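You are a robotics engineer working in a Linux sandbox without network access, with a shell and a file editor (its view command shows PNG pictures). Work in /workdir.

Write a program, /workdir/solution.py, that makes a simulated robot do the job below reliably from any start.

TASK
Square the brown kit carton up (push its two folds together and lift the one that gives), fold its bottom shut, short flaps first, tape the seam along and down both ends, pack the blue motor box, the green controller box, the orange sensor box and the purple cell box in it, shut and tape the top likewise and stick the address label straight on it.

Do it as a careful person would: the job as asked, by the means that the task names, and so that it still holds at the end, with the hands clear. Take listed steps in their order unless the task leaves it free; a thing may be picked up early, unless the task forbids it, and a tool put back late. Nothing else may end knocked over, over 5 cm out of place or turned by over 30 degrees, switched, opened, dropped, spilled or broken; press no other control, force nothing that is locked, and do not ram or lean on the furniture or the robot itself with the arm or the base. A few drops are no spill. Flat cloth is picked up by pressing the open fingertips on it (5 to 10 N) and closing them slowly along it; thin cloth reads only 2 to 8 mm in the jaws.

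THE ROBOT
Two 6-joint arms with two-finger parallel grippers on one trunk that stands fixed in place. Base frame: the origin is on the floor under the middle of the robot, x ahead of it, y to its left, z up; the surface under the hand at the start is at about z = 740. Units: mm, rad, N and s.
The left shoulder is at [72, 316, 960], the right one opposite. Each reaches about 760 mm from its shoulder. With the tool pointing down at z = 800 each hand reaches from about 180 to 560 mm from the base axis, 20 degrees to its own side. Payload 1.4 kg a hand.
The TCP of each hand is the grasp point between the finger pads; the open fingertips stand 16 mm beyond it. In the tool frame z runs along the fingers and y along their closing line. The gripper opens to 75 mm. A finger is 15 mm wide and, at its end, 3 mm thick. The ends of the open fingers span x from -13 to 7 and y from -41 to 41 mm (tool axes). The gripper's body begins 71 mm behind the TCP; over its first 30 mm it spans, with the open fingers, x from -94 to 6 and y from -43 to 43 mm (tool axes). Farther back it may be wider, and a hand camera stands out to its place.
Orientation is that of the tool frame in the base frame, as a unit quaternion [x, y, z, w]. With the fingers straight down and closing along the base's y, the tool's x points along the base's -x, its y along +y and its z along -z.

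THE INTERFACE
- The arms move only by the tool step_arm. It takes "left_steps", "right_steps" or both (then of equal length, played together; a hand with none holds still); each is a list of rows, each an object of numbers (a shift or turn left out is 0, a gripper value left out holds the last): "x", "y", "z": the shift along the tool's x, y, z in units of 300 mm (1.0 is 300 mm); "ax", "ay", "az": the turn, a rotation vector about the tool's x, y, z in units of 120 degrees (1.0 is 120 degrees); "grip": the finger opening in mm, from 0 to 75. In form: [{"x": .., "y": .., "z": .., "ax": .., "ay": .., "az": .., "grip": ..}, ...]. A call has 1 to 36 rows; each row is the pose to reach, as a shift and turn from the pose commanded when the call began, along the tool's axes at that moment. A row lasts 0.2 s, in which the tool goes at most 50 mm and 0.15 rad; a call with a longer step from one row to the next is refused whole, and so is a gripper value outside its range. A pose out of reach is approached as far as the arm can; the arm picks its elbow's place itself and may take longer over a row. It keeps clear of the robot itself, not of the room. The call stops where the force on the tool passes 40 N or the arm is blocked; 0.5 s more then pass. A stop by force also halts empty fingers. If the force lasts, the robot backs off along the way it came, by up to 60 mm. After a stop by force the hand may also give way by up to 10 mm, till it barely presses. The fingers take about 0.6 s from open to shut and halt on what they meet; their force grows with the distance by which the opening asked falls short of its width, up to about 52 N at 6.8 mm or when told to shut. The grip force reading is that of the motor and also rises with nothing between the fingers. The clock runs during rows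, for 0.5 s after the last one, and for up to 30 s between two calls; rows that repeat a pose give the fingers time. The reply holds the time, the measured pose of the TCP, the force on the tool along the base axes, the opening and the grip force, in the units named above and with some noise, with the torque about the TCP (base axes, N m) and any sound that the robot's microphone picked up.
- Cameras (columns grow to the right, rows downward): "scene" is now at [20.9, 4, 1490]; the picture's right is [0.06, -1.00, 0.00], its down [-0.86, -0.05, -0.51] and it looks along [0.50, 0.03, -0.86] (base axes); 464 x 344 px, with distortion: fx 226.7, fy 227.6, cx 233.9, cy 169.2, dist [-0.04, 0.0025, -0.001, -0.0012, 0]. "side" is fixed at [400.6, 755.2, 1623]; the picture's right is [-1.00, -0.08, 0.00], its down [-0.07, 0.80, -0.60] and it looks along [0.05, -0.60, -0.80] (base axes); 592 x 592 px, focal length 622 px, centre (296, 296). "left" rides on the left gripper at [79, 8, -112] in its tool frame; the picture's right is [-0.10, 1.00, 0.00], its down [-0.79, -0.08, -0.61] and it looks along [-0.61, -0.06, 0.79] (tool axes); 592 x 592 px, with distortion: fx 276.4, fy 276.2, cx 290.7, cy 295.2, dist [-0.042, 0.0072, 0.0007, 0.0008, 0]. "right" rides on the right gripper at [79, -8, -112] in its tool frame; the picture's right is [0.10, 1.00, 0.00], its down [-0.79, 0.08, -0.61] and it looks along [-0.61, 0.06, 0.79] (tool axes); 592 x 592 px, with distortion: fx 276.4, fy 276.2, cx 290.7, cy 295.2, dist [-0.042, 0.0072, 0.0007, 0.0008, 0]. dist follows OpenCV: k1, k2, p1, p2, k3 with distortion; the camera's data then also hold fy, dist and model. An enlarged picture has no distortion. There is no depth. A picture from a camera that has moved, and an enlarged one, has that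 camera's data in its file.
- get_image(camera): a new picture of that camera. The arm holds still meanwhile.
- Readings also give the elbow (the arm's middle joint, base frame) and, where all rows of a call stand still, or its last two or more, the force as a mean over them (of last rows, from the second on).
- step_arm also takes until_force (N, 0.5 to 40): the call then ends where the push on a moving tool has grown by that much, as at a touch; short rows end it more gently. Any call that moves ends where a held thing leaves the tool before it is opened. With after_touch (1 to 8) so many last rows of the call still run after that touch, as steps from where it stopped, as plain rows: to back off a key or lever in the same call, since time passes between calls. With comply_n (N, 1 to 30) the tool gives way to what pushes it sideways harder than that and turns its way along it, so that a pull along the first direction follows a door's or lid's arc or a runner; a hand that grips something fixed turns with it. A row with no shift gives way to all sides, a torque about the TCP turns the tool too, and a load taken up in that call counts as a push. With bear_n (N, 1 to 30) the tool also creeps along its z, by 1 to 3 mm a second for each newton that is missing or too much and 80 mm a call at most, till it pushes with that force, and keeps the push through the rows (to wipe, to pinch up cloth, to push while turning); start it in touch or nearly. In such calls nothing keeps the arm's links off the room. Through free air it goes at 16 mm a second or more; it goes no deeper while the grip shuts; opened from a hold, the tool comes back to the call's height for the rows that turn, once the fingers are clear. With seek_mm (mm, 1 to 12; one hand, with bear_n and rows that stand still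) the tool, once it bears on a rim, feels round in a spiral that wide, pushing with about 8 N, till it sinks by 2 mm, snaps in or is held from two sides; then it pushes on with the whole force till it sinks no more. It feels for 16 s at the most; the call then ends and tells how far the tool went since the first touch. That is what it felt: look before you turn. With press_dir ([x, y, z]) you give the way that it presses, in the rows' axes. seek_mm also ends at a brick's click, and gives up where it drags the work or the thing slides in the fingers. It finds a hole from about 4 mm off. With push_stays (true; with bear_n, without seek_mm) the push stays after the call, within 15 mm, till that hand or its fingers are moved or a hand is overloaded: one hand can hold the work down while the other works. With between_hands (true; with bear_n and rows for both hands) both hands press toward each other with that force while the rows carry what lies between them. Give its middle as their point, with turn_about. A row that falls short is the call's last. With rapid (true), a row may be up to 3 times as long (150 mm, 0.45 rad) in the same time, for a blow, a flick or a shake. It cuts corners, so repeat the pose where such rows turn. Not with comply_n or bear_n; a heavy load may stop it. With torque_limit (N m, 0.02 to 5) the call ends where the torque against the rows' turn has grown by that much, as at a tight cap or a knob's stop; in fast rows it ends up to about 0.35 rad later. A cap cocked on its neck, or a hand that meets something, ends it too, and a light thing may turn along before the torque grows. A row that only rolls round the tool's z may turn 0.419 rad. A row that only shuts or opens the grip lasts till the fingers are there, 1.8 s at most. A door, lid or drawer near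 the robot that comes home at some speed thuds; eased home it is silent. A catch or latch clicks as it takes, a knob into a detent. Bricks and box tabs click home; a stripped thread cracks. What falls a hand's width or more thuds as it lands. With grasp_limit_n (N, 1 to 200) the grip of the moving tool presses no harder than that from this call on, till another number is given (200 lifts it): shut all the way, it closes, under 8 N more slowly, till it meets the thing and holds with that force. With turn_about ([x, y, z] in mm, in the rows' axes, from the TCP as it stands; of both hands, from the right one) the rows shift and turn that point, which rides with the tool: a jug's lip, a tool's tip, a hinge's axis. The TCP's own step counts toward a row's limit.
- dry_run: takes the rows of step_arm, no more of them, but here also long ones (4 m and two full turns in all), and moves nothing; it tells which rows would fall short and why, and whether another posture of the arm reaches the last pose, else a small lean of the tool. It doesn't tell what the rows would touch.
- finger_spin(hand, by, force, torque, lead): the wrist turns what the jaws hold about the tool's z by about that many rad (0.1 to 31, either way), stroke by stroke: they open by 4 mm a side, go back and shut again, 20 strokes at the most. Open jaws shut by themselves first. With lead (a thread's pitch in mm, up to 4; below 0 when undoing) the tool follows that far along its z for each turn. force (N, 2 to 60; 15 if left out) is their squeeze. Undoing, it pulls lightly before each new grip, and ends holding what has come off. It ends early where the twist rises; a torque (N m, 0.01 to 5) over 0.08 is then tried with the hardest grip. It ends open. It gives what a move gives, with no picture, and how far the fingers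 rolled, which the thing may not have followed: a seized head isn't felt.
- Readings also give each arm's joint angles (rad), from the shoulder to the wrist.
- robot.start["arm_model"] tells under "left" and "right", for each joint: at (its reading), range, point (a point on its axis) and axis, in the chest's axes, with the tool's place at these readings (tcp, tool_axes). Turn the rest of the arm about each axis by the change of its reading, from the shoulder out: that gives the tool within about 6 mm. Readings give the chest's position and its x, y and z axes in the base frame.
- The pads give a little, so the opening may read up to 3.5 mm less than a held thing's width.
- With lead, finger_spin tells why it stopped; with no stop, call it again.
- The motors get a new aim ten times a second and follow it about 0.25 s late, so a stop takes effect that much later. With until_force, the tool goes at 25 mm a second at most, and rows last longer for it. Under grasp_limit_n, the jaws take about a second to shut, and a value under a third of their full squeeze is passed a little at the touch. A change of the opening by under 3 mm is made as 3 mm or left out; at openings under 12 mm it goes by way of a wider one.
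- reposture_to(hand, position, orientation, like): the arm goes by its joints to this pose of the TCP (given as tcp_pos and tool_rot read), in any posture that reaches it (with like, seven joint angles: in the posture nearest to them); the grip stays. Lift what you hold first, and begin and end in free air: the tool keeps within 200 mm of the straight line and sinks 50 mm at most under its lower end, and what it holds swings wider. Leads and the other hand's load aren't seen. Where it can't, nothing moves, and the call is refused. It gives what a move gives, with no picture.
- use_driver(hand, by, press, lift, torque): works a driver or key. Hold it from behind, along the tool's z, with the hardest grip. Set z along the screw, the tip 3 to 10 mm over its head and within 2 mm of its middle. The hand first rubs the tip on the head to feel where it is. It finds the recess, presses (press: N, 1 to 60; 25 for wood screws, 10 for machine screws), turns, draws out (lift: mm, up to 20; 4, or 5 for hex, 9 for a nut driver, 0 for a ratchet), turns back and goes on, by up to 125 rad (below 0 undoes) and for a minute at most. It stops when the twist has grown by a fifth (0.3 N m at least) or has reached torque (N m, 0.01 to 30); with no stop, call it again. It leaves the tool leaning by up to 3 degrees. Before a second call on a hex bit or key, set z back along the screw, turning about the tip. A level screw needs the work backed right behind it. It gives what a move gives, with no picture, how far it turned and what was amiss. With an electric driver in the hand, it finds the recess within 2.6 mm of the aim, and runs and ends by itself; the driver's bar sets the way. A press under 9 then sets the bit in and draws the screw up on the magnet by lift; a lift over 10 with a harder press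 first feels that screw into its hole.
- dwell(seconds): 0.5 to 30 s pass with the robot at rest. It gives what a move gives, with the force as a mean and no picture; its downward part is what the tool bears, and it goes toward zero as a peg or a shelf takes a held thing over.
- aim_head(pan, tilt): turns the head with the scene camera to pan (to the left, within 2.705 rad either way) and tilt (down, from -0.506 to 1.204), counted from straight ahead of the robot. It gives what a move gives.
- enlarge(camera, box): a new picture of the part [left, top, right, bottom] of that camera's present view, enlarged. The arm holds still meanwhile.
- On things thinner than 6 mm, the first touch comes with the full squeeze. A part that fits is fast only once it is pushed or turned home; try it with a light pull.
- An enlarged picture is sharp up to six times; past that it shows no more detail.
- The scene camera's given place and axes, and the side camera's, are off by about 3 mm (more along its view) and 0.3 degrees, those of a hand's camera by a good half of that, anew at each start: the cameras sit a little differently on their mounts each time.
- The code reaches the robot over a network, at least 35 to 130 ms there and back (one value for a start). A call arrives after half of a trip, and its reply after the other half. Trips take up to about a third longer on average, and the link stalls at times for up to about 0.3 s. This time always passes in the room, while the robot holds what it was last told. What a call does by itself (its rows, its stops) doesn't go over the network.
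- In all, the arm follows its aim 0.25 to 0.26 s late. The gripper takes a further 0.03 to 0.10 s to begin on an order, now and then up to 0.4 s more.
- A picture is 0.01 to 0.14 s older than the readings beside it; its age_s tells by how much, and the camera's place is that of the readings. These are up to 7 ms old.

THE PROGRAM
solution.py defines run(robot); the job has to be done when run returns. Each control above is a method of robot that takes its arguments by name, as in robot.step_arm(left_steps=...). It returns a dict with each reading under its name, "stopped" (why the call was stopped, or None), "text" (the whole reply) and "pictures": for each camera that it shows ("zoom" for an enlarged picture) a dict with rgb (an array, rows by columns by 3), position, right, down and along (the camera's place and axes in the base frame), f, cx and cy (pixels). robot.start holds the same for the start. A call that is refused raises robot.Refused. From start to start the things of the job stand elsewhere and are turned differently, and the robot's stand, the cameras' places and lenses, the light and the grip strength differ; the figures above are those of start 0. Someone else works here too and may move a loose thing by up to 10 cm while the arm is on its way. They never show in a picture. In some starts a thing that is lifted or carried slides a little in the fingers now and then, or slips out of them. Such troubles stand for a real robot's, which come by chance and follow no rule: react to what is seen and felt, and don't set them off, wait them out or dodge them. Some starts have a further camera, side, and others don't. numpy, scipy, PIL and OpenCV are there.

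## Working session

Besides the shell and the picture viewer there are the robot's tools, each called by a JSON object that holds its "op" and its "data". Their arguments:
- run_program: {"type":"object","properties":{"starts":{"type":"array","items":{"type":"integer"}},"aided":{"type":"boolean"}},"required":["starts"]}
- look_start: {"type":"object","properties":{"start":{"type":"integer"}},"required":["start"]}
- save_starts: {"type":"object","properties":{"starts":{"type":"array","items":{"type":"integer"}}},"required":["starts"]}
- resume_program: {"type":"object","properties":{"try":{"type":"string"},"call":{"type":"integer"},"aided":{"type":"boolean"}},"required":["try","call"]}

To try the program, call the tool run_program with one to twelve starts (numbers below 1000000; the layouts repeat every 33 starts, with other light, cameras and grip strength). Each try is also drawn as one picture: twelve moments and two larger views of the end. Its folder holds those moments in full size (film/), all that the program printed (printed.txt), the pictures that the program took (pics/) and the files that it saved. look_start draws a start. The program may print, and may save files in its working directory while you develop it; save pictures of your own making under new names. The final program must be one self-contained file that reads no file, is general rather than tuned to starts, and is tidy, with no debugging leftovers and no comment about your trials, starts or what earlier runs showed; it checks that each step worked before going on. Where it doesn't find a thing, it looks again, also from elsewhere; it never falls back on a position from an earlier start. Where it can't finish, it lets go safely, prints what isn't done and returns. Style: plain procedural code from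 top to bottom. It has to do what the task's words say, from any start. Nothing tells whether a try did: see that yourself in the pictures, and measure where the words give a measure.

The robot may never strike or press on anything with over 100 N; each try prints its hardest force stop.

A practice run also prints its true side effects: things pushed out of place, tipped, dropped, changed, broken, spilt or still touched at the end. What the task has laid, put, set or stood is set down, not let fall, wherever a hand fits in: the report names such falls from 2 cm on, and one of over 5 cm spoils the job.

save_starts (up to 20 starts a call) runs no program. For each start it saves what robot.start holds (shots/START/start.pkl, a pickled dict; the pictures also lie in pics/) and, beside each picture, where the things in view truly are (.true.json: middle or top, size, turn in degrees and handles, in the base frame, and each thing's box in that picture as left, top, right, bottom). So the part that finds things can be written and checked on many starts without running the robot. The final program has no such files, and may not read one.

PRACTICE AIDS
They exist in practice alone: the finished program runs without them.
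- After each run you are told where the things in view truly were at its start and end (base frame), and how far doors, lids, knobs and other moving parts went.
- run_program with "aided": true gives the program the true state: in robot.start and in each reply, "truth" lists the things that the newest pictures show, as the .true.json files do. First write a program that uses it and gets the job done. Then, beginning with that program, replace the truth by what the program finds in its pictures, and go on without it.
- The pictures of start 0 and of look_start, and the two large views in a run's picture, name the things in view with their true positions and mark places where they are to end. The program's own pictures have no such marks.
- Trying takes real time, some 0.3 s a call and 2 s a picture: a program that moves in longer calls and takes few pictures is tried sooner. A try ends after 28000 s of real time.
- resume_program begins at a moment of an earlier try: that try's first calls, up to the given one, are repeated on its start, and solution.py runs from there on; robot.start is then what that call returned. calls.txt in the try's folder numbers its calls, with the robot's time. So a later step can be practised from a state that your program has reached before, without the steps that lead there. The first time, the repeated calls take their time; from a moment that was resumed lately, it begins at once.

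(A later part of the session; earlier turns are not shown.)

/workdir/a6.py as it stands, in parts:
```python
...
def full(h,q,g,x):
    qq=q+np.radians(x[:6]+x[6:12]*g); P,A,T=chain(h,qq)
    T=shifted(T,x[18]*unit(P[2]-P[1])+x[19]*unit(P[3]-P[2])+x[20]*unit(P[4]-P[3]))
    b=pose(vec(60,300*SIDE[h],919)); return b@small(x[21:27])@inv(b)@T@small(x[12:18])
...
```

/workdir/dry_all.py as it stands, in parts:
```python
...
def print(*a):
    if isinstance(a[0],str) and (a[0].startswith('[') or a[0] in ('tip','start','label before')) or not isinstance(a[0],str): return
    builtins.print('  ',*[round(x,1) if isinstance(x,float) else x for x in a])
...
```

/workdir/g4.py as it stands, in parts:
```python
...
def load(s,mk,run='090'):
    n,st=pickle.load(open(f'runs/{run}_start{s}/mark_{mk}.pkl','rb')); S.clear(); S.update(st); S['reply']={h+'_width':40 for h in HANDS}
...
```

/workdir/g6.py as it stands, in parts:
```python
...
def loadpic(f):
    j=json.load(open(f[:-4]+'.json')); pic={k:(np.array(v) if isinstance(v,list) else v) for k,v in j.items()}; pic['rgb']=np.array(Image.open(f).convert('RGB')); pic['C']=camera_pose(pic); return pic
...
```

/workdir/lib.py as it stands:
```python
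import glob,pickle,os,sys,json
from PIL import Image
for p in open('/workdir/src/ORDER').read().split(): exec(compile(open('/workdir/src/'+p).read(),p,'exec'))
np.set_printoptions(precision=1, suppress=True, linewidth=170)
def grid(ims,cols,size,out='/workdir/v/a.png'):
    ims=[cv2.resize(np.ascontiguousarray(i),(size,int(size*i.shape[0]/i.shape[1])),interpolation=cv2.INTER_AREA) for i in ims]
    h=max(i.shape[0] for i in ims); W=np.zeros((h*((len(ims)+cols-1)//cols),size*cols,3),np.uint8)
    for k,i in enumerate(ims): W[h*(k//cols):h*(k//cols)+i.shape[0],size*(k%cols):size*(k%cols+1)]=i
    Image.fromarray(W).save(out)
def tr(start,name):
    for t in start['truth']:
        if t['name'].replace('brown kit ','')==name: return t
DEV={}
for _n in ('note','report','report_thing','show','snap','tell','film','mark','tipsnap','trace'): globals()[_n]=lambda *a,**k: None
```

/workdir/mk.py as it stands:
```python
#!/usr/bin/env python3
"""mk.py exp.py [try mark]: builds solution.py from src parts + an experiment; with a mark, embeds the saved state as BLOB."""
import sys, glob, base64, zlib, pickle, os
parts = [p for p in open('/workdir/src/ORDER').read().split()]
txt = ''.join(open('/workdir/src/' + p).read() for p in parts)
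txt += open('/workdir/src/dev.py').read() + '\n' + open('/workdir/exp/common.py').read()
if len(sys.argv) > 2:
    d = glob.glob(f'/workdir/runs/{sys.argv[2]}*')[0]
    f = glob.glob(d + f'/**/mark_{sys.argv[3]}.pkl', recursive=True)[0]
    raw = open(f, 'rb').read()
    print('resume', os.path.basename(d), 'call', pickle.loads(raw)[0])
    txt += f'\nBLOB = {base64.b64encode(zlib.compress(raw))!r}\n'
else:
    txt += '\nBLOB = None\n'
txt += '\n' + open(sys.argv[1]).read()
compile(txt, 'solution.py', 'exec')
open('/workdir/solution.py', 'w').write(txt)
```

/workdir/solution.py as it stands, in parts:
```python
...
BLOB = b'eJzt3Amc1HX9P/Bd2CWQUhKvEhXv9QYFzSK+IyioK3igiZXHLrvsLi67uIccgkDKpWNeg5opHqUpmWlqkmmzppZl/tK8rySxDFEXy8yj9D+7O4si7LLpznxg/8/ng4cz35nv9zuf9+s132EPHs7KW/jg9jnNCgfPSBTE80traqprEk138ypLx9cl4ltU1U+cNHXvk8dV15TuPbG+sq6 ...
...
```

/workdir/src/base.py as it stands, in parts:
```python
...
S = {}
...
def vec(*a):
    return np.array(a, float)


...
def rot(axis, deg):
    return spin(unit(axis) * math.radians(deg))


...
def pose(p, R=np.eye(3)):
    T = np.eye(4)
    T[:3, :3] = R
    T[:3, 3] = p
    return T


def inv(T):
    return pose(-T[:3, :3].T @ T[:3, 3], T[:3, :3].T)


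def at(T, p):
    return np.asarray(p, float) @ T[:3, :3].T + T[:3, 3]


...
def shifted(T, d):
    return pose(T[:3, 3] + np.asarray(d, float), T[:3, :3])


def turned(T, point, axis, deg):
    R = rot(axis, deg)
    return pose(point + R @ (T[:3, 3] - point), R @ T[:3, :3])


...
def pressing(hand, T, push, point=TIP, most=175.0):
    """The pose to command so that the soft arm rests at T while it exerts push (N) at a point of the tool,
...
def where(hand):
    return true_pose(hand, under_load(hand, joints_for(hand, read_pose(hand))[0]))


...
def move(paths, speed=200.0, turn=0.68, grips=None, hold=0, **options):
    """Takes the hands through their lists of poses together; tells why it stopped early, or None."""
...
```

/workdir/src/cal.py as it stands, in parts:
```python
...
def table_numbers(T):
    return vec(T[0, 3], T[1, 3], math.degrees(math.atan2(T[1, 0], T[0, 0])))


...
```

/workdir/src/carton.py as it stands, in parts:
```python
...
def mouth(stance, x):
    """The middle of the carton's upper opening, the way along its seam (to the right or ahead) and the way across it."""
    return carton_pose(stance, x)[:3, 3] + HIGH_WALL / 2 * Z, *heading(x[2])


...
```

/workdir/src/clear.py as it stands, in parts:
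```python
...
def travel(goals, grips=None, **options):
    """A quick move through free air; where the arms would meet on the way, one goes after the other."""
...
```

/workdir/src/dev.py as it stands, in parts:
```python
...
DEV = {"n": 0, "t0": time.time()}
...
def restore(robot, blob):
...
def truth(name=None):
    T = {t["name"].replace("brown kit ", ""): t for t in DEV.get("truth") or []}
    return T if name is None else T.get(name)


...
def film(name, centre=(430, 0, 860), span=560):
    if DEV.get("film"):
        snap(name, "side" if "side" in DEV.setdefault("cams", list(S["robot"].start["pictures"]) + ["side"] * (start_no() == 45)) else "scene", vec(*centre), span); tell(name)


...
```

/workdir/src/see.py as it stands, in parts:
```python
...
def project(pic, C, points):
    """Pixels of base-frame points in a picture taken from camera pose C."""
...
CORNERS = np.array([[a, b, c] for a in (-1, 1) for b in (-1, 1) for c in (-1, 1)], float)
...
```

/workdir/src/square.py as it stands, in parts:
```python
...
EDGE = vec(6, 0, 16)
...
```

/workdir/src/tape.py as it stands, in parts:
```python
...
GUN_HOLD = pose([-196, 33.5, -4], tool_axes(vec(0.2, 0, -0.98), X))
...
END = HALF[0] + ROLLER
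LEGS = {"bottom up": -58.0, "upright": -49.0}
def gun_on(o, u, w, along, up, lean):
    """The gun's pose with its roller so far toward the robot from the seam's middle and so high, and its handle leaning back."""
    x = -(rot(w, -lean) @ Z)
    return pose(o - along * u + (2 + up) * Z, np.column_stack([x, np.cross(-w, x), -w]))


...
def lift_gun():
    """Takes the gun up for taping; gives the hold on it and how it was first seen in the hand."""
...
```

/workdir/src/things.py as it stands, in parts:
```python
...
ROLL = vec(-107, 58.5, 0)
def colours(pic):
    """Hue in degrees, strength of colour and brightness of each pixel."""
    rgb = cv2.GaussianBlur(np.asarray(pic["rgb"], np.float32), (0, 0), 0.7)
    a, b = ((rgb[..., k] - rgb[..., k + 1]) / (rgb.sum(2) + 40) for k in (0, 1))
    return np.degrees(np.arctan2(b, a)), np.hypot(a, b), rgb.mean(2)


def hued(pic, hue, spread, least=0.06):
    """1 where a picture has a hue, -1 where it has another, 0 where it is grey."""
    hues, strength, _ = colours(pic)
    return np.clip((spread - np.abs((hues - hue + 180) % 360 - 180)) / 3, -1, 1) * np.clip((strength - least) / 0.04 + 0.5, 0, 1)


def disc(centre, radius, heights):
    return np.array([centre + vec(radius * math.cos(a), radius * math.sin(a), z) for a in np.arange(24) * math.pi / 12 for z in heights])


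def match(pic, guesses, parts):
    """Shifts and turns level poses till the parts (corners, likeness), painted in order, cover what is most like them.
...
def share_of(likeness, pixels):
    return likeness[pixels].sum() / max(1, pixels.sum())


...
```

```bash
cd /workdir; cat src/see.py | sed -n 1,175p; cat g6.py | head -30
```

```text
# ---------------------------------------------------------------- cameras

TABLE_COLOUR = vec(168, 185, 182)


def camera_pose(pic):
    R = np.column_stack([pic["right"], pic["down"], pic["along"]])
    return pose(pic["position"], Rotation.from_matrix(R).as_matrix())


def picture(camera, points=None):
    """A new picture with its camera's true pose under "C"; with points, an enlargement round them."""
    if points is None:
        pic = dict(call("get_image", camera=camera)["pictures"][camera])
    else:
        whole = S["lens"][camera]
        C = where(camera) @ S["mount"][camera] if camera in HANDS else whole["C"]
        px = project(whole, C, points)
        h, w = whole["rgb"].shape[:2]
        middle, half = (px.min(0) + px.max(0)) / 2, min(0.5, max(1 / 12, (np.ptp(px, axis=0) / (w, h)).max() / 2)) * vec(w, h)
        middle = np.clip(middle, half, (w, h) - half)
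        box = [int(round(v)) for v in (*(middle - half), *(middle + half))]
        pic = dict(call("enlarge", camera=camera, box=box)["pictures"]["zoom"])
    pic["rgb"] = np.float32(pic["rgb"] * S["gain"][camera])
    if camera in HANDS:
        pic["q"] = under_load(camera, joints_for(camera, camera_pose(pic) @ inv(S["given mount"][camera]))[0])
        pic["C"] = true_pose(camera, pic["q"]) @ S["mount"][camera]
    else:
        pic["C"] = camera_pose(pic) @ S["mount"][camera]
        pic["hidden"] = behind_arms(pic)
    if points is None:
        S["lens"][camera] = pic
    return pic


def behind_arms(pic):
    """The pixels of a picture that the arms, and what they hold, may cover."""
    mask = np.zeros(pic["rgb"].shape[:2], np.uint8)
    balls = np.vstack([arm_balls(h, where(h), width(h)) for h in HANDS])
    depth = (balls[:, :3] - pic["C"][:3, 3]) @ pic["C"][:3, 2]
    for p, r in zip(project(pic, pic["C"], balls[:, :3]), pic["f"] * (balls[:, 3] + 16) / np.maximum(depth, 100)):
        cv2.circle(mask, (int(p[0]), int(p[1])), int(r), 1, -1)
    return mask > 0


def project(pic, C, points):
    """Pixels of base-frame points in a picture taken from camera pose C."""
    p = (np.asarray(points, float) - C[:3, 3]) @ C[:3, :3]
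    depth = np.maximum(p[..., 2], 1.0)
    a, b = np.clip(p[..., 0] / depth, -2, 2), np.clip(p[..., 1] / depth, -2, 2)
    k1, k2, p1, p2, k3 = pic.get("dist", np.zeros(5))
    r = a * a + b * b
    a, b = a * k + 2 * p1 * a * b + p2 * (r + 2 * a * a), b * k + p1 * (r + 2 * b * b) + 2 * p2 * a * b
    return np.stack([pic["cx"] - 0.5 + pic["f"] * a, pic["cy"] - 0.5 + pic.get("fy", pic["f"]) * b], -1)


def rays(pic, C, pixels):
    K = np.array([[pic["f"], 0, pic["cx"] - 0.5], [0, pic.get("fy", pic["f"]), pic["cy"] - 0.5], [0, 0, 1]])
    p = cv2.undistortPoints(np.asarray(pixels, float).reshape(-1, 1, 2), K, np.asarray(pic.get("dist", np.zeros(5)), float))[:, 0]
    return np.column_stack([p, np.ones(len(p))]) @ C[:3, :3].T


def on_plane(pic, C, pixels, height):
    d = rays(pic, C, pixels)
    return C[:3, 3] + d * ((height - C[2, 3]) / np.minimum(d[:, 2], -1e-3))[:, None]


def plan_view(pic, image, height, area, step=2.0):
    """An image of a picture laid out on a level plane: rows go along x, columns along y."""
    x, y = np.meshgrid(np.arange(area[0], area[1], step), np.arange(area[2], area[3], step), indexing="ij")
    px = project(pic, pic["C"], np.stack([x, y, np.full_like(x, height)], -1)).astype(np.float32)
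    return cv2.remap(np.asarray(image, np.float32), px[..., 0], px[..., 1], cv2.INTER_LINEAR)


def balance(camera, pics):
    """Takes a camera's colour cast out of these and all later pictures, by the bare table: the greenest large thing in view."""
    rgb = np.vstack([cv2.blur(plan_view(p, p["rgb"], TABLE, (330, 600, -450, 450), 4.0), (3, 3)).reshape(-1, 3) for p in pics])
    rgb = rgb[rgb[:, 1] > 0.5 * np.percentile(rgb[:, 1], 90)]
    tint = rgb / rgb[:, 1:2]
    bare = tint[:, 0] <= np.percentile(tint[:, 0], 30)
    for _ in range(3):
        off = np.abs(tint - np.median(tint[bare], 0)).max(1)
        bare = off <= max(0.03, off.min())
    gain = TABLE_COLOUR / np.median(rgb[bare], 0)
    S["gain"][camera] = S["gain"][camera] * gain
    for pic in pics:
        pic["rgb"] = np.float32(pic["rgb"] * gain)


def find_shape(pic, likeness, height, shape, size, yaws, area, step=2.0, rim=8.0):
    """The best place and turn for a level shape that is alike inside and unlike round it, and its score.
    shape(x, y) tells how far outside a point lies; size is how far the shape reaches from its origin."""
    view = plan_view(pic, likeness, height, area, step)
    n = int((size + 2 * rim) / step)
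    x, y = np.meshgrid(np.arange(-n, n + 1) * step, np.arange(-n, n + 1) * step, indexing="ij")
    best = None, -1.0
    for yaw in yaws:
        c, s = math.cos(math.radians(yaw)), math.sin(math.radians(yaw))
        out = shape(c * x + s * y, c * y - s * x)
        inside, ring = np.clip(0.5 - out / step, 0, 1), np.clip(0.5 - (out - rim) / step, 0, 1)
        ring = ring - inside
        score = cv2.filter2D(view, -1, inside / inside.sum() - 0.5 * ring / ring.sum(), borderType=cv2.BORDER_CONSTANT)
        i, j = np.unravel_index(score.argmax(), score.shape)
        if score[i, j] > best[1]:
            best = pose([area[0] + i * step, area[2] + j * step, height], rot(Z, yaw)), float(score[i, j])
    return best


def oblong(half):
    return lambda x, y: np.maximum(np.abs(x) - half[0], np.abs(y) - half[1])


# ---------------------------------------------------------------- fitting models to pictures

CORNERS = np.array([[a, b, c] for a in (-1, 1) for b in (-1, 1) for c in (-1, 1)], float)


def brownness(pic):
    if "brown" not in pic:
        rgb = cv2.GaussianBlur(np.asarray(pic["rgb"], np.float32), (0, 0), 0.7)
        pic["light"] = rgb.sum(2)
        pic["brown"] = (rgb[..., 1] - rgb[..., 2]) / (pic["light"] + 40)
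    return pic["brown"]


def sample(image, pixels):
    p = np.asarray(pixels, np.float32)
    return cv2.remap(image, p[..., 0], p[..., 1], cv2.INTER_LINEAR, borderMode=cv2.BORDER_REPLICATE)


def outline(pic, C, blocks, spacing=6.0):
    """Points on the outline of some blocks (pose, half size): block, place in it, pixel, outward normal."""
    h, w = pic["rgb"].shape[:2]
    mask = np.zeros((2 * h, 2 * w), np.uint8)
    which, local, ahead, middle = [], [], [], []
    for k, (T, half) in enumerate(blocks):
        corners = CORNERS * half
        if ((at(T, corners) - C[:3, 3]) @ C[:3, 2]).min() < 30:
            continue
        px = project(pic, C, at(T, corners))
        hull = cv2.convexHull(px.astype(np.float32), returnPoints=False)[:, 0]
        rim = []
        for a, b in zip(hull, np.roll(hull, -1)):
            n = int(min(200, np.linalg.norm(px[a] - px[b]) / spacing))
            rim.append(corners[a] + np.linspace(0, 1, 6)[:, None] * (corners[b] - corners[a]))
            if n:
                p = corners[a] + ((np.arange(n) + 0.5) / n)[:, None] * (corners[b] - corners[a])
                which += [k] * n
                local.append(p)
                ahead.append(at(T, p + unit(corners[b] - corners[a])))
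                middle += [px.mean(0)] * n
        cv2.fillPoly(mask, [np.int32((project(pic, C, at(T, np.vstack(rim))) * 2 + 0.5) * 8)], 1, shift=3)
    if not which:
        return np.zeros(0, int), np.zeros((0, 3)), np.zeros((0, 2)), np.zeros((0, 2))
    cv2.drawContours(mask, cv2.findContours(mask, cv2.RETR_EXTERNAL, cv2.CHAIN_APPROX_SIMPLE)[0], -1, 1, -1)
    which, local = np.array(which), np.vstack(local)
    px = project(pic, C, place(blocks, which, local))
    along = project(pic, C, np.vstack(ahead)) - px
    normal = along[:, ::-1] * (1, -1) / (np.linalg.norm(along, axis=1, keepdims=True) + 1e-9)
    normal *= np.sign(((px - np.array(middle)) * normal).sum(1, keepdims=True))
    keep = (px > 3).all(1) & (px < (w - 4, h - 4)).all(1)
    for d in (1.2, 4, 8):
        probe = np.clip(np.int32((px + d * normal) * 2 + 1), 0, (2 * w - 1, 2 * h - 1))
        keep &= mask[probe[:, 1], probe[:, 0]] == 0
        if "hidden" in pic:
            keep &= ~pic["hidden"][probe[:, 1] // 2, probe[:, 0] // 2]
    return which[keep], local[keep], px[keep], normal[keep]


def place(blocks, which, local):
    T = np.array([b[0] for b in blocks])[which]
    return np.einsum("nij,nj->ni", T[:, :3, :3], local) + T[:, :3, 3]
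from lay import *
def loadpic(f):
    j=json.load(open(f[:-4]+'.json')); pic={k:(np.array(v) if isinstance(v,list) else v) for k,v in j.items()}; pic['rgb']=np.array(Image.open(f).convert('RGB')); pic['C']=camera_pose(pic); return pic
if __name__=='__main__':
  for d in sorted(glob.glob('runs/090_*')):
    f=sorted(glob.glob(d+'/pics/*_scene.png'))[1]; pic=loadpic(f)
    b=brownness(pic); brown=np.clip((b-0.04)/0.04,0,1)
    T,score=find_shape(pic,brown,TABLE+9,oblong((185,125)),224,range(-135,-44,3),(150,800,-450,450),4.0,12.0)
    m=silhouette(pic,[(T,vec(170,110,1))],1); ring=silhouette(pic,[(shifted(T,30*X),vec(240,130,1))],1)&~silhouette(pic,[(T,vec(195,135,1))],1)
    print(d[-3:],round(score,2),'card %.3f'%np.median(b[m]),np.median(pic['rgb'][m],0),'table %.3f'%np.median(b[ring]),np.median(pic['rgb'][ring],0))
```

```bash
cd /workdir; sed -n 1,28p src/things.py; cat lay.py | head -20; cat > k3.py <<'EOF'
from lay import *
from g6 import loadpic
import re
def cases(run='091'):
    for f in sorted(glob.glob(f'runs/{run}_*/')):
        rows={r['n']:r for r in map(json.loads,open(f+'rec.jsonl'))}
        txt=open(f+'out.txt').read()
        st=pickle.load(open(f+'mark_surveyed.pkl','rb'))[1]
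        calls=[l.split() for l in open(f+'calls.txt') if l[0].isdigit()]
        pics={}
        for j in glob.glob(f+'pics/*_right.json'):
            pics[j[:-5]+'.png']=json.load(open(j))
        for m in re.finditer(r'\[(\d+)\] gripped.*\nin hand (.*?\]).*\nin hand (.*?\]).*\n\[(\d+)\]',txt):
            n0,n1=int(m.group(1)),int(m.group(4))
            two=[]
            for n in (n0,max(k for k in rows if k<n1-1)):
                C=np.array(rows[n]['right']['T'])@st['mount']['right']
                p=min(pics,key=lambda p:np.linalg.norm(np.array(pics[p]['position'])-C[:3,3])+0.02*abs(int(p.split('/')[-1][:3])-n-40))
                pic=loadpic(p); pic['rgb']=np.float32(pic['rgb']*st['gain']['right']); pic['C']=st['mount']['right']; pic['file']=p
                g=[t for t in rows[n]['truth'] if 'gun' in t['name']][0]
                T=np.array(rows[n]['right']['T'])
                d=inv(T)[:3,:3]@(np.array(g['centre'])-g['handles'][0])
                two.append((pic,at(inv(T),g['centre']),math.degrees(math.atan2(d[2],d[0]))))
            yield f[-4:-1],m.group(2),m.group(3),two
if __name__=='__main__':
    C=list(cases()); pickle.dump(C,open('v/inhand.pkl','wb'))
    for s,a,b,two in C: print(s,a,b,two[0][0]['file'][-13:],two[1][0]['file'][-13:],two[1][1]-two[0][1],round(two[1][2]-two[0][2],1))
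EOF
python3 k3.py
```

```text
# ---------------------------------------------------------------- finding the other things

BOXES = {"blue": (vec(37.5, 25, 14), 241, 18), "green": (vec(42.5, 27, 11), 146, 17),
         "orange": (vec(30, 22.5, 12), 33, 10), "purple": (vec(31, 20, 11), 293, 18)}
BOARD = TABLE + 8
LABEL, FEEDER = vec(57, 38, 0), (pose([26, 0, -37.5]), vec(59, 60, 37.5))
ROLL = vec(-107, 58.5, 0)


def colours(pic):
    """Hue in degrees, strength of colour and brightness of each pixel."""
    rgb = cv2.GaussianBlur(np.asarray(pic["rgb"], np.float32), (0, 0), 0.7)
    a, b = ((rgb[..., k] - rgb[..., k + 1]) / (rgb.sum(2) + 40) for k in (0, 1))
    return np.degrees(np.arctan2(b, a)), np.hypot(a, b), rgb.mean(2)


def hued(pic, hue, spread, least=0.06):
    """1 where a picture has a hue, -1 where it has another, 0 where it is grey."""
    hues, strength, _ = colours(pic)
    return np.clip((spread - np.abs((hues - hue + 180) % 360 - 180)) / 3, -1, 1) * np.clip((strength - least) / 0.04 + 0.5, 0, 1)


def disc(centre, radius, heights):
    return np.array([centre + vec(radius * math.cos(a), radius * math.sin(a), z) for a in np.arange(24) * math.pi / 12 for z in heights])


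from lib import *
A=pickle.load(open('/workdir/v/all.pkl','rb'))
def blank():
    S['error']={h:np.zeros(12) for h in HANDS}; S['load'],S['held'],S['places'],S['flaps']={},{},{},{}
    S['things']={"table": [(pose([600, 0, TABLE - 50]), vec(450, 900, 50))],"stand":STAND}
    S['reply']={h+'_width':40 for h in HANDS}; S['aim']=dict(PARK)
def layout(k):
    blank(); L=A[k]; r=np.random.default_rng(k)
    f=L['address label']; it_is('label',pose(f['centre'],rot(Z,f['yaw']+90)))
    g=L.get('red tape gun') or {'centre':[f['centre'][0]-55+r.uniform(-25,25),f['centre'][1]+160+r.uniform(-10,25),769],'yaw':r.uniform(-7,8)}
    it_is('gun',pose(g['centre'],rot(Z,g['yaw']))@pose([141.5,-50.5,0]))
    for n in L:
        if n.endswith(' box') and 'goal' not in n: it_is(n.split()[0],pose(L[n]['centre'],rot(Z,L[n]['yaw']+90)))
    note_board()
    if os.path.exists('/workdir/v/edges.pkl'):
        E,F=pickle.load(open('/workdir/v/edges.pkl','rb')); S['edge']=E[k]; S['things']['easel']=F[k]
        foot=at(F[k][0][0],[-20,0,-150])[0]
        if foot>E[k]+440: S['things']['easel']=[(shifted(F[k][0][0],(E[k]+400-foot)*X),F[k][0][1])]
    c=L.get('brown kit carton') or {'centre':[450,60,742],'yaw':-90}
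    T=on_table([*c['centre'][:2],c['yaw']])
198 [-0.3 -2.5 -0. ] [-0.2 -1.   0. ] 219_right.png 224_right.png [-2.  -5.5 -2.8] 1.3
198 [ 0.8 -2.2  0. ] [-10.5  14.5  17.3] 447_right.png 451_right.png [-15.7  -7.4  38.7] 10.1
204 [ 0.3 -2.   0. ] [ 3.8 -5.2 -0. ] 271_right.png 276_right.png [ 0.4  9.7 -4.9] 1.4
204 [ 0.5 -1.   0. ] [ 3.5 -4.5  0.4] 499_right.png 504_right.png [ 1.4  9.2 -3.9] 1.5
209 [ 1.  -0.5  0. ] [ 9.8 -9.2  6. ] 224_right.png 229_right.png [0.1 4.7 3.2] 2.9
212 [-0.2 -0.  -0. ] [ 3.5 -4.8  0. ] 175_right.png 180_right.png [ 8.8 -7.4 -7.9] 1.4
212 [ 0.5 -0.   0. ] [ 2.8 -4.   0. ] 175_right.png 427_right.png [ 6.9 -7.7 -8.1] 1.2
215 [-0.5 -0.8 -0. ] [ 3.  -5.7  0. ] 216_right.png 221_right.png [ 6.2  1.5 -8.9] 1.1
215 [ 1.  -1.5  0. ] [ 4.2 -6.2 -0. ] 453_right.png 458_right.png [ 7.   0.7 -7.7] 1.5
216 [ 2.  -1.5 -0. ] [ 3.2 -1.5  0. ] 184_right.png 188_right.png [  6.7 -10.4  -4.3] 1.5
216 [ 1.5 -0.5 -0. ] [ 4. -2. -0.] 416_right.png 421_right.png [  7.4 -10.1  -5.9] 0.6
220 [-1.  5. -0.] [ 2.5 -2.2  0.4] 459_right.png 226_right.png [-1.  -5.6 -2.5] 2.4
220 [1.  4.2 0. ] [ 4.2 -2.5 -0. ] 459_right.png 463_right.png [ 0.7 -5.8 -2.5] 2.3
225 [ 0.5  0.2 -0. ] [ 1.5 -3.3  0.4] 234_right.png 238_right.png [-3.7  0.2  0.2] 2.1
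225 [ 0.8 -0.8 -0. ] [ 0.5 -2.8 -0. ] 462_right.png 466_right.png [-3.4  1.2 -0.9] 1.4
226 [ 1.  -9.3  0. ] [ 1.5 -7.5 -0. ] 229_right.png 234_right.png [-0.2  0.3 -8.7] 2.7
226 [  4. -10.   0.] [ 4.  -8.5  0. ] 470_right.png 474_right.png [ 1.1  1.  -8.7] 1.8
230 [ 2.5 -8.  -0. ] [ 2.2 -2.8  0. ] 263_right.png 267_right.png [ 3.7 -5.9 -4.5] 3.1
230 [ 1.7 -6.5 -0. ] [ 2.  -7.   1.5] 508_right.png 512_right.png [ 3.8 -7.7 -6. ] 2.7
```

```bash
cd /workdir; cat > k4.py <<'EOF'
from lay import *
C=pickle.load(open('v/inhand.pkl','rb'))
def est(pic,hold=GUN_HOLD):
    red=hued(pic,1,10,0.1); red -= 0.3 * (1 - np.abs(red)) * np.clip(colours(pic)[2] / 60 - 1, 0, 1)
    plane=inv(hold)@pose(ROLL+27.5*Z,rot(X,90))
    gun=inv(plane)@inv(hold)
    T,core=match(pic,[plane@pose(0*Z,rot(Z,a)) for a in (0,-8,8)],[(at(gun, CORNERS * (64.5, 10, 15.5) + (-234.5, 33.5, 0)), red), (at(gun, disc(ROLL, 36.5, [27.5])), red)])
    return T@gun,table_numbers(inv(plane)@T),share_of(red,core)
if __name__=='__main__':
  for s,a,b,two in C:
    r=[est(t[0]) for t in two]
    print(s,r[0][1],r[1][1],'d',r[1][1]-r[0][1],'true rot',round(two[1][2]-two[0][2],1))
  ims=[]
  for k in (0,1,4,15):
    for t in C[k][3]:
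        pic=t[0]; G=est(pic)[0]; im=np.uint8(np.clip(pic['rgb'],0,255)).copy()
        for pts in (CORNERS * (64.5, 10, 15.5) + (-234.5, 33.5, 0), disc(ROLL,36.5,[27.5]),disc(ROLL,54.5,[25])):
            cv2.polylines(im,[cv2.convexHull(np.int32(project(pic,pic['C'],at(G,pts))))],True,(0,255,0),1)
        ims.append(im[:400,60:460])
  Image.fromarray(np.vstack([np.hstack(ims[:4]),np.hstack(ims[4:])])).save('v/a.png')
EOF
python3 k4.py
```

```text
198 [-2.4  2.4  0.1] [-2.2  3.  -5.5] d [ 0.2  0.5 -5.6] true rot 1.3
198 [-1.   1.7 -2. ] [ -3.2 -44.2 -13.9] d [ -2.2 -45.9 -11.9] true rot 10.1
204 [ 2.9  6.  -0.6] [ 2.9  5.9 -2.4] d [-0.1 -0.1 -1.8] true rot 1.4
204 [1.1 6.2 0.5] [ 1.2  6.4 -3.1] d [ 0.   0.2 -3.6] true rot 1.5
209 [ 3.   3.5 -3. ] [10.4  5.  -1.7] d [7.4 1.5 1.2] true rot 2.9
212 [-0.1  4.6 -1.2] [-0.1  5.8 -2.9] d [ 0.1  1.2 -1.6] true rot 1.4
212 [-0.1  4.6 -1.2] [ 1.5  4.5 -3. ] d [ 1.6 -0.1 -1.8] true rot 1.2
215 [-0.   5.5 -1.5] [-0.   6.2 -3.8] d [ 0.   0.8 -2.3] true rot 1.1
215 [ 1.4  6.1 -1.2] [ 1.   7.  -2.3] d [-0.4  0.9 -1. ] true rot 1.5
216 [2.2 4.  1.1] [ 2.3  5.4 -2.9] d [ 0.   1.4 -4. ] true rot 1.5
216 [2.7 2.4 2. ] [ 2.5  3.  -1.5] d [-0.2  0.6 -3.5] true rot 0.6
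220 [ 2.   2.  -2.3] [ 0.9  2.9 -5. ] d [-1.1  0.9 -2.7] true rot 2.4
220 [ 2.   2.  -2.3] [ 2.   4.1 -4. ] d [-0.   2.1 -1.7] true rot 2.3
225 [-2.1 -1.1  2. ] [-1.5 -0.2 -1.5] d [ 0.6  0.8 -3.5] true rot 2.1
225 [-1.4 -0.8  1.8] [-1.2 -0.2 -2.6] d [ 0.1  0.6 -4.4] true rot 1.4
226 [1.5 6.5 2.2] [ 1.7  6.6 -2.4] d [ 0.2  0.1 -4.6] true rot 2.7
226 [2.2 8.3 4. ] [ 2.  7. -3.] d [-0.2 -1.3 -7. ] true rot 1.8
230 [ 0.2  4.8 -2.7] [ 0.4  4.6 -4.8] d [ 0.2 -0.2 -2. ] true rot 3.1
230 [ 1.2  5.  -3. ] [ 1.5  5.3 -5. ] d [ 0.3  0.3 -2. ] true rot 2.7
```

View /workdir/v/a.png

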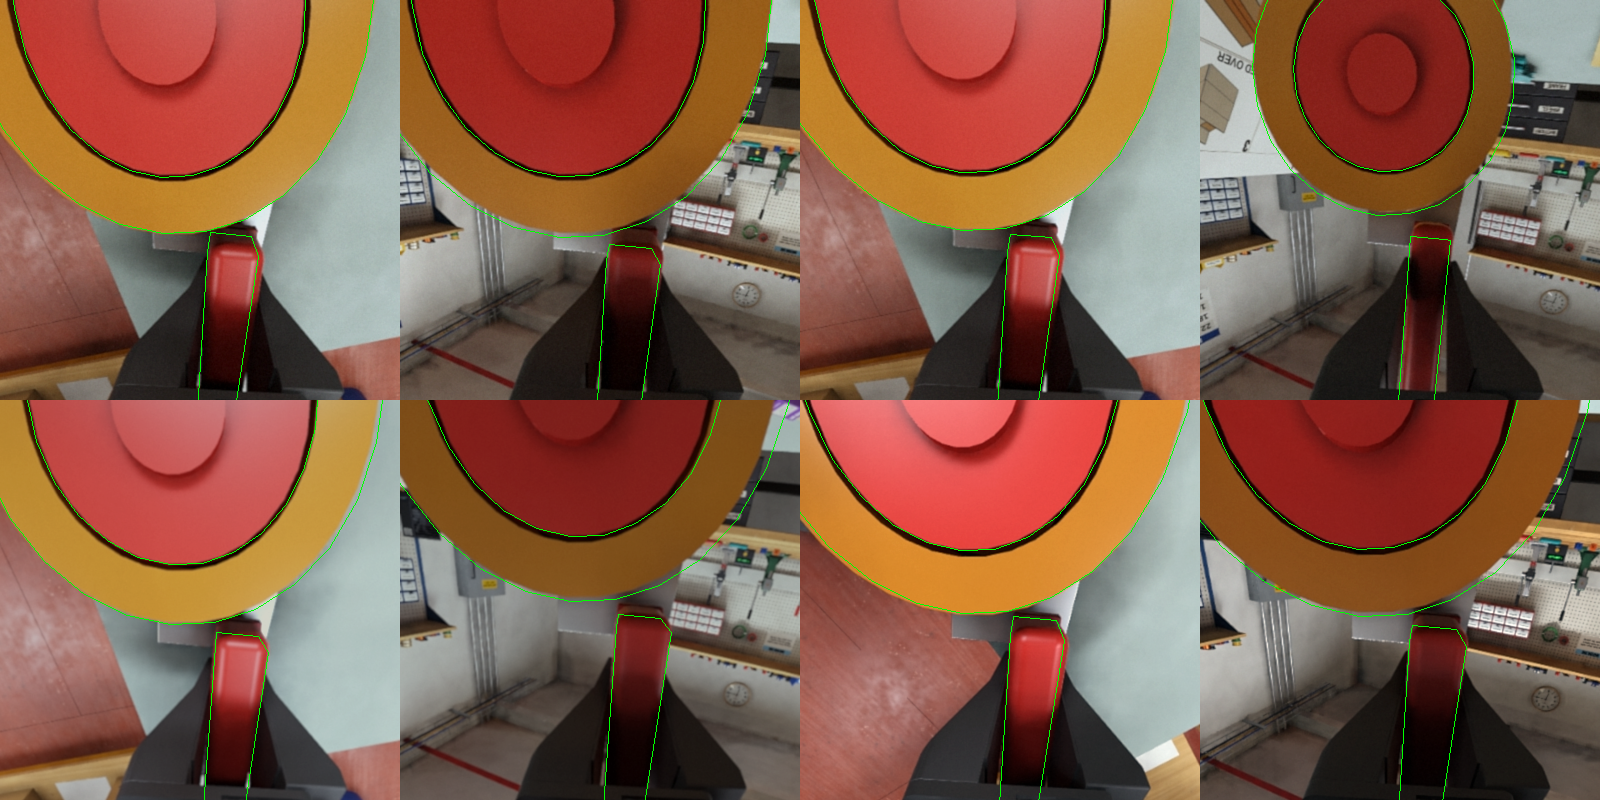

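```bash
cd /workdir; cat > exp/s2.py <<'EOF'
TESTS=[(-9,0),(-7,0),(-5,0),(-4,0),(-3,0),(-2,0),(0,0)]
def run(robot):
    restore(robot,BLOB); DEV['film']=True
    hold,first=lift_gun()
    (o, u, w), down = mouth(*S["carton"]), LEGS[S["carton"][0]]
    axes, finger = np.column_stack([-u, -w, Z]), where("left")
    def go(stops,roll,yaw,speed=70):
        Gs=[gun_on(o,u,w,*s[:3]) for s in stops]
        Gs=[turned(turned(G,G[:3,3],u,roll),G[:3,3],Z,yaw) for G in Gs]
        move({"right":[pressing("right",G@hold,axes@vec(s[3],0,s[4]),inv(hold)[:3,3]) for G,s in zip(Gs,stops)],
              "left":[pressing("left",finger,0.5*s[3]*u-20*Z,EDGE,126) for s in stops]},speed=speed,turn=0.5)
        G=where('right')@inv(hold); g=truth('red tape gun'); c=truth('carton')
        print(DEV['n'],roll,yaw,stops[-1],(G[:3,3]-o-2*Z)@axes,'L',(at(where('left'),EDGE)-o-2*Z)@axes,g and g['tilt'],c and (c['centre'],c['yaw']),S['heard'])
    travel({"right": shifted(gun_on(o, u, w, -END - 30, -20, 3) @ hold, -60 * w)}, hold=2)
    film('before',o,400)
    for roll,yaw in TESTS:
        S['heard']=''
        go([(-END - 28, -45, 3, 0, 0), (-END - 14, down, 3, 0, 0)],roll,yaw,120)
        go([(-END, down, 3, 0, 0), (-END, down, 3, 6, 0)],roll,yaw)
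        go([(-END, -18, 3, 6, 0.8)],roll,yaw)
        if 'rip' in S['heard']: break
    film('after',o,400)
EOF
./mk.py exp/s2.py 091_start212 long-1; grep -n "heard: rip" runs/091_*/out.txt | grep "\-58\.\|\-49\." | cut -c6-75 | head -30
```

```text
resume 091_start212 call 143
091_start198/out.txt:115:[192] [-125.5  -58.     3.     6.     0. ] at
091_start198/out.txt:126:[204] [125.5 -58.   47.   -6.   -0.8] at [120
091_start204/out.txt:145:[241] [-125.5  -58.     3.     6.     0. ] at
091_start204/out.txt:157:[254] [125.5 -58.   47.   -6.   -0.8] at [121
091_start204/out.txt:288:[457] [-125.5  -49.     3.     6.     0. ] at
091_start204/out.txt:301:[471] [125.5 -49.   47.   -6.   -0.8] at [123
091_start212/out.txt:105:[172] [125.5 -58.   47.   -6.   -0.8] at [131
091_start212/out.txt:238:[386] [-125.5  -49.     3.     6.     0. ] at
091_start212/out.txt:253:[402] [125.5 -49.   47.   -6.   -0.8] at [120
091_start215/out.txt:112:[191] [-125.5  -58.     3.     6.     0. ] at
091_start215/out.txt:124:[204] [125.5 -58.   47.   -6.   -0.8] at [120
091_start215/out.txt:255:[413] [-125.5  -49.     3.     6.     0. ] at
091_start215/out.txt:263:[422] [-30.   12.   10.    0.8  -8. ] at [-31
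091_start215/out.txt:264:[423] [93.5 12.  30.   0.8 -7. ] at [99.9 -2.
091_start215/out.txt:267:[426] [125.5 -49.   47.   -6.   -0.8] at [120
091_start216/out.txt:105:[174] [125.5 -58.   47.   -6.   -0.8] at [126
091_start216/out.txt:236:[379] [-125.5  -49.     3.     6.     0. ] at
091_start216/out.txt:247:[391] [125.5 -49.   47.   -6.   -0.8] at [119
091_start220/out.txt:267:[420] [-125.5  -49.     3.     6.     0. ] at
091_start220/out.txt:278:[432] [125.5 -49.   47.   -6.   -0.8] at [124
091_start225/out.txt:125:[208] [-125.5  -58.     3.     6.     0. ] at
091_start225/out.txt:272:[423] [-125.5  -49.     3.     6.     0. ] at
091_start225/out.txt:287:[439] [125.5 -49.   47.   -6.   -0.8] at [121
091_start226/out.txt:122:[204] [-125.5  -58.     3.     6.     0. ] at
091_start226/out.txt:130:[214] [-30.   12.   10.    0.8  -8. ] at [-49
091_start226/out.txt:134:[219] [-30.   12.   10.    0.8  -8. ] at [-27
091_start226/out.txt:135:[220] [93.5 12.  30.   0.8 -7. ] at [98.7 -3.
091_start226/out.txt:139:[224] [125.5 -58.   47.   -6.   -0.8] at [124
091_start226/out.txt:270:[430] [-125.5  -49.     3.     6.     0. ] at
091_start226/out.txt:281:[442] [125.5 -49.   47.   -6.   -0.8] at [120grep: warning: stray \ before -
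```

{"op": "resume_program", "data": {"try": "091_start212", "call": 143, "aided": true}}

```text
start 212: the program ran to its end; ended at 248 s after 16 calls; force stops 0; side effects: kit carton front bottom is still touched; camp gun is still touched; kit carton back bottom is still touched; picture: runs/092_start212/film.png
truly, at the start (base frame, mm): brown kit carton middle [416.0, 8.0, 742.0], turned -70.0 degrees; blue motor box middle [510.0, 293.0, 762.0], turned -178.0 degrees; brown kit carton inside top [375.0, -8.0, 818.0], turned -70.0 degrees; green controller box middle [410.0, 298.0, 759.0], turned 175.0 degrees; orange sensor box middle [511.0, 401.0, 760.0], turned 173.0 degrees; purple cell box middle [412.0, 405.0, 759.0], turned -176.0 degrees; address label middle [514.0, -506.0, 815.0], turned -95.0 degrees; brown kit carton front bottom flap middle [333.0, -23.0, 742.0], turned to 0.0 degrees (shut 90.0, open 0.0); brown kit carton back bottom flap middle [385.0, -164.0, 751.0], turned to 0.0 degrees (shut 90.0, open 0.0); brown kit carton left bottom flap middle [325.0, 11.0, 748.0], turned to 0.0 degrees (shut 90.0, open 0.0); brown kit carton left wall middle [404.0, 41.0, 748.0], turned to 2.0 degrees (shut 90.0, open 0.0); brown kit carton back wall middle [468.0, -133.0, 751.0], turned to 178.0 degrees (shut 90.0, open 0.0); brown kit carton front top flap middle [500.0, 38.0, 742.0], turned to 0.0 degrees (shut 90.0, open 0.0); brown kit carton left top flap middle [484.0, 70.0, 748.0], turned to 0.0 degrees (shut 90.0, open 0.0); brown kit carton back top flap middle [552.0, -102.0, 751.0], turned to 0.0 degrees (shut 90.0, open 0.0); red tape gun middle [459.0, -359.0, 769.0], turned 2.0 degrees
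truly, at the end (base frame, mm): brown kit carton middle [382.0, -73.0, 866.0], turned -20.0 degrees; blue motor box middle [510.0, 293.0, 762.0], turned -178.0 degrees; brown kit carton inside top [408.0, -1.0, 911.0], turned -20.0 degrees; green controller box middle [410.0, 298.0, 759.0], turned 175.0 degrees; orange sensor box middle [511.0, 401.0, 760.0], turned 173.0 degrees; purple cell box middle [437.0, 389.0, 759.0], turned -177.0 degrees; address label middle [514.0, -506.0, 815.0], turned -95.0 degrees; brown kit carton front bottom flap middle [395.0, -37.0, 917.0], turned to 90.5 degrees (shut 90.0, open 0.0); brown kit carton left bottom flap middle [341.0, 22.0, 909.0], turned to 95.9 degrees (shut 90.0, open 0.0); brown kit carton back bottom flap middle [427.0, 33.0, 921.0], turned to 84.1 degrees (shut 90.0, open 0.0); red tape gun middle [579.0, -57.0, 1041.0], turned -113.0 degrees; brown kit carton right bottom flap middle [481.0, -26.0, 909.0], turned to 95.9 degrees (shut 90.0, open 0.0); brown kit carton left wall middle [306.0, 36.0, 866.0], turned to 87.4 degrees (shut 90.0, open 0.0); brown kit carton back wall middle [440.0, 69.0, 866.0], turned to 92.6 degrees (shut 90.0, open 0.0); brown kit carton right wall middle [516.0, -40.0, 866.0], turned to 87.4 degrees (shut 90.0, open 0.0); brown kit carton front top flap middle [382.0, -73.0, 778.0], turned to 0.2 degrees (shut 90.0, open 0.0)
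truly, parts that move: brown kit carton front bottom flap turns from 90 (shut) to 0 (open) degrees: 0 at the start, -0.6 to 90.5 on the way, 90.5 at the end; brown kit carton back bottom flap turns from 90 (shut) to 0 (open) degrees: 0 at the start, 0 to 90.5 on the way, 84.1 at the end; brown kit carton left bottom flap turns from 90 (shut) to 0 (open) degrees: 0 at the start, 0 to 158 on the way, 95.9 at the end; brown kit carton left wall turns from 90 (shut) to 0 (open) degrees: 2 at the start, 2 to 135 on the way, 87.4 at the end; brown kit carton back wall turns from 90 (shut) to 0 (open) degrees: 178 at the start, 45 to 178 on the way, 92.6 at the end; brown kit carton front top flap turns from 90 (shut) to 0 (open) degrees: 0 at the start, -1 to 2 on the way, 0.2 at the end; brown kit carton left top flap turns from 90 (shut) to 0 (open) degrees: 0 at the start, 0 to 3.5 on the way, 1.2 at the end; brown kit carton back top flap turns from 90 (shut) to 0 (open) degrees: 0 at the start, 0 to 5.5 on the way, 1.3 at the end
```

```bash
cd /workdir; cat runs/092_start212/out.txt | cut -c1-220; sed -n '/mark long-1/,$p' runs/091_start212/out.txt | sed -n 7,12p | cut -c1-200
```

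```text
[146] SEEN gun [ 327.6 -515.4   61.1] ([328.0, -525.0, 769.0], 61.0, 0)
[148] at gun r tip [ 316.8 -570.4  748.5] off [2.9 1.9 2.4] roff [-0.1 -0.3  0.1] F [ 1.  -1.9  0.3] w 50.0 m 0.73 
[149] gripped r tip [ 316.5 -570.6  747.2] off [2.6 1.7 1.1] roff [-0.1 -0.3 -0. ] F [0.2 1.4 0.8] w 21.8 m 0.73 
in hand [0.5 0.  0. ] 0.9822372080088988
[155] before carton ([391.0, -81.0, 866.0], -22.0, 90) bbf=84.0 bw=92.6 fbf=90.5 lbf=95.9 ltf=1.2 lw=87.4 rbf=95.9
156 -9 0 (np.float64(-139.5), -58.0, 3, 0, 0) [-138.2    0.8  -62.2] L [45.9 20.4  0.2] 82 ([391.0, -81.0, 866.0], -22.0) 
157 -9 0 (np.float64(-125.5), -58.0, 3, 6, 0) [-125.2   -1.   -58.2] L [34.3 15.5  2. ] 82 ([390.0, -80.0, 866.0], -21.0) 
158 -9 0 (np.float64(-125.5), -18, 3, 6, 0.8) [-110.8    4.8  -19.8] L [34.4 15.3  1.8] 81 ([382.0, -73.0, 866.0], -20.0) heard: rip
[159] after carton ([382.0, -73.0, 866.0], -20.0, 90) bbf=84.1 bw=92.6 fbf=90.5 lbf=95.9 lw=87.4 rbf=95.9 rw=87.4
[155] [-139.5  -58.     3.     0.     0. ] at [-139.4   -0.1  -58.4] lean 3 roll 0 trim [0. 0. 0.] F [-3.9 -2.9 -3.1] L [46.7 20.1  0.2] apart 164 []
[156] [-125.5  -58.     3.     6.     0. ] at [-112.5   -0.1  -59.9] lean 0 roll 0 trim [0.  0.1 0.1] F [-8.6 -1.4 -3.7] L [33.9 14.6  0.7] apart 133 []
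[157] [-125.5  -18.     3.     6.     0.8] at [-112.1    3.   -26. ] lean -0 roll 1 trim [0.  0.1 0.1] F [-4.4  0.  -6. ] L [33.9 14.6  0.7] apart 129 ['heard: rip']
[158] [-99.5  20.   10.    0.8   0. ] at [-88.1  -1.3  21.5] lean 8 roll -0 trim [0.  0.3 0.9] F [-3.7 -2.9 -1.5] L [39.9 17.4  0.2] apart 105 ['heard: rip']
[159] [-99.5  20.   10.    0.8   0. ] at [-95.4  -0.2  21.9] lean 9 roll -0 trim [-0.6  0.3  0.5] F [-1.7 -0.6 -2.2] L [39.9 17.4  0.2] apart 111 []
[160] [-99.5  12.   10.    0.8  -8. ] at [-85.7   5.6   7.3] lean 8 roll 1 trim [-0.8  0.1  0. ] F [-3.6 -1.9  6.8] L [39.9 17.3  0.1] apart 105 ['heard: rip']
```

```bash
cd /workdir; cat > k5.py <<'EOF'
from lay import *
import re
for f in sorted(glob.glob(f'runs/{sys.argv[1]}_*/')):
    rows={r['n']:r for r in map(json.loads,open(f+'rec.jsonl'))}
    txt=open(f+'out.txt').read()
    for m in re.finditer(r'mark long(-?1) call (\d+)',txt):
        L=re.findall(r'\[(\d+)\] \[([^\]]*)\] at \[([^\]]*)\].*? L \[([^\]]*)\] apart \d+ (.*)',txt[m.end():m.end()+9000])
        L=[(int(n),*[np.array(v.split(),float) for v in (a,b,c)],h) for n,a,b,c,h in L]
        k=next(i for i,l in enumerate(L) if l[1][3]>3); j=next(i for i,l in enumerate(L) if l[1][1]>0); e=next(i for i,l in enumerate(L) if l[1][3]<-3)
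        car=lambda n: next((np.array(t['centre']) for t in rows[n]['truth'] if t['name']=='brown kit carton'),np.full(3,np.nan))
        r=rows[L[k-1][0]]['left']; T=np.array(r['T'])
        print(f[-4:-1],m.group(1).rjust(2),'roller',L[k][2][0],L[j-1][2][0],'L',L[k-1][3],(L[k][3]-L[k-1][3])[:2],'F',r['F'],'lean %.0f'%math.degrees(math.acos(-T[2,2])),'carton',(car(L[j-1][0])-car(L[k-1][0]))[:2],'| near',L[e][2][0],L[e+1][2][0],(L[e][3]-L[e-1][3])[:2],(car(L[e+3][0])-car(L[e-1][0]))[:2])
EOF
python3 k5.py 091
```

```text
198 -1 roller -124.3 -123.3 L [54.  23.8 -0.1] [-1.2 -0.5] F [-0.4, -0.6, 19.7] lean 70 carton [0. 1.] | near 120.3 120.7 [9.3 6.1] [ 0. -1.]
198  1 roller -128.0 -126.2 L [53.  26.9  4.1] [-1.4 -0.8] F [0.6, -0.5, 18.5] lean 71 carton [0. 0.] | near 124.0 124.2 [10.5  6.2] [0. 0.]
204 -1 roller -126.5 -126.6 L [62.4 27.6  2. ] [ 0.4 -1.2] F [1.1, -0.8, 19.9] lean 71 carton [0. 0.] | near 121.1 121.5 [4.6 1.9] [0. 0.]
204  1 roller -127.6 -127.6 L [68.8 32.6  3.2] [-0.8 -2.2] F [2.1, -1.1, 19.4] lean 72 carton [0. 0.] | near 123.1 123.0 [0.1 0.5] [nan nan]
209 -1 roller -123.3 -97.8 L [51.2 24.2  0.4] [-6.2 -3. ] F [-0.4, 0.3, 19.0] lean 70 carton [-19.  13.] | near 81.1 82.3 [-0.2 -0.1] [-1.  0.]
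212 -1 roller -112.5 -112.1 L [46.7 20.1  0.2] [-12.8  -5.5] F [-0.1, -1.4, 16.8] lean 70 carton [-8.  7.] | near 130.8 131.3 [14.   8.2] [ 1. -1.]
212  1 roller -126.7 -125.8 L [47.  20.2  2.2] [-10.9  -4.6] F [0.7, -1.4, 17.8] lean 70 carton [0. 0.] | near 120.4 120.6 [7.9 4.4] [1. 0.]
215 -1 roller -126.5 -125.5 L [49.9 21.2 -1. ] [-11.8  -4.2] F [-1.1, -1.5, 19.0] lean 70 carton [0. 1.] | near 119.7 120.3 [5.5 2.2] [ 0. -1.]
215  1 roller -126.7 -126.5 L [46.9 21.1  2.5] [-10.6  -4.2] F [-0.1, -1.1, 19.1] lean 70 carton [0. 0.] | near 120.4 120.8 [15.8  8.6] [nan nan]
216 -1 roller -123.0 -117.0 L [50.9 23.4  2. ] [-9.6 -4.6] F [-0.4, -1.4, 18.9] lean 70 carton [1. 4.] | near 126.3 126.3 [15.2  8.3] [ 0. -1.]
216  1 roller -127.8 -126.3 L [47.9 23.7  4.5] [-10.2  -5.4] F [0.8, -1.0, 16.9] lean 71 carton [0. 0.] | near 118.8 119.0 [12.6  7.5] [1. 0.]
220 -1 roller -122.3 -110.5 L [49.6 23.6  2.1] [-11.5  -4.9] F [0.8, -0.4, 19.1] lean 71 carton [-5.  7.] | near 137.7 138.1 [1.7 1.3] [ 7. -5.]
220  1 roller -123.7 -123.2 L [47.5 23.5  3.9] [-11.5  -5.4] F [0.6, -1.2, 18.8] lean 71 carton [0. 0.] | near 124.4 124.9 [5.7 3.4] [0. 0.]
225 -1 roller -123.4 -107.4 L [48.4 23.8  1.9] [-9.7 -4.8] F [0.1, -1.0, 17.6] lean 70 carton [-8.  8.] | near 136.6 137.1 [6.6 2.5] [ 0. -1.]
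225  1 roller -125.7 -124.8 L [48.8 24.4  3.9] [-2.8 -0.1] F [0.6, -1.1, 20.2] lean 71 carton [0. 0.] | near 120.7 121.4 [16.1  9.8] [0. 0.]
226 -1 roller -122.1 -120.8 L [40.2 22.4  1. ] [-13.3  -7.1] F [-0.4, -0.9, 18.6] lean 71 carton [0. 1.] | near 123.9 124.4 [12.2  7.3] [ 1. -2.]
226  1 roller -126.4 -125.6 L [34.9 20.1  2.6] [-14.4  -7.3] F [-0.9, -1.4, 18.9] lean 70 carton [0. 0.] | near 120.6 120.8 [10.3  6.3] [0. 0.]
230 -1 roller -127.5 -125.8 L [50.  24.6  1.7] [-2.9 -2.2] F [1.3, -1.0, 18.8] lean 70 carton [0. 0.] | near 114.8 115.8 [13.9  7.5] [ 0. -1.]
230  1 roller -127.5 -126.4 L [46.4 25.5  4. ] [-3.4 -0.4] F [-0.2, -2.5, 18.9] lean 71 carton [0. 0.] | near 115.2 116.2 [15.2  8.7] [0. 0.]
```

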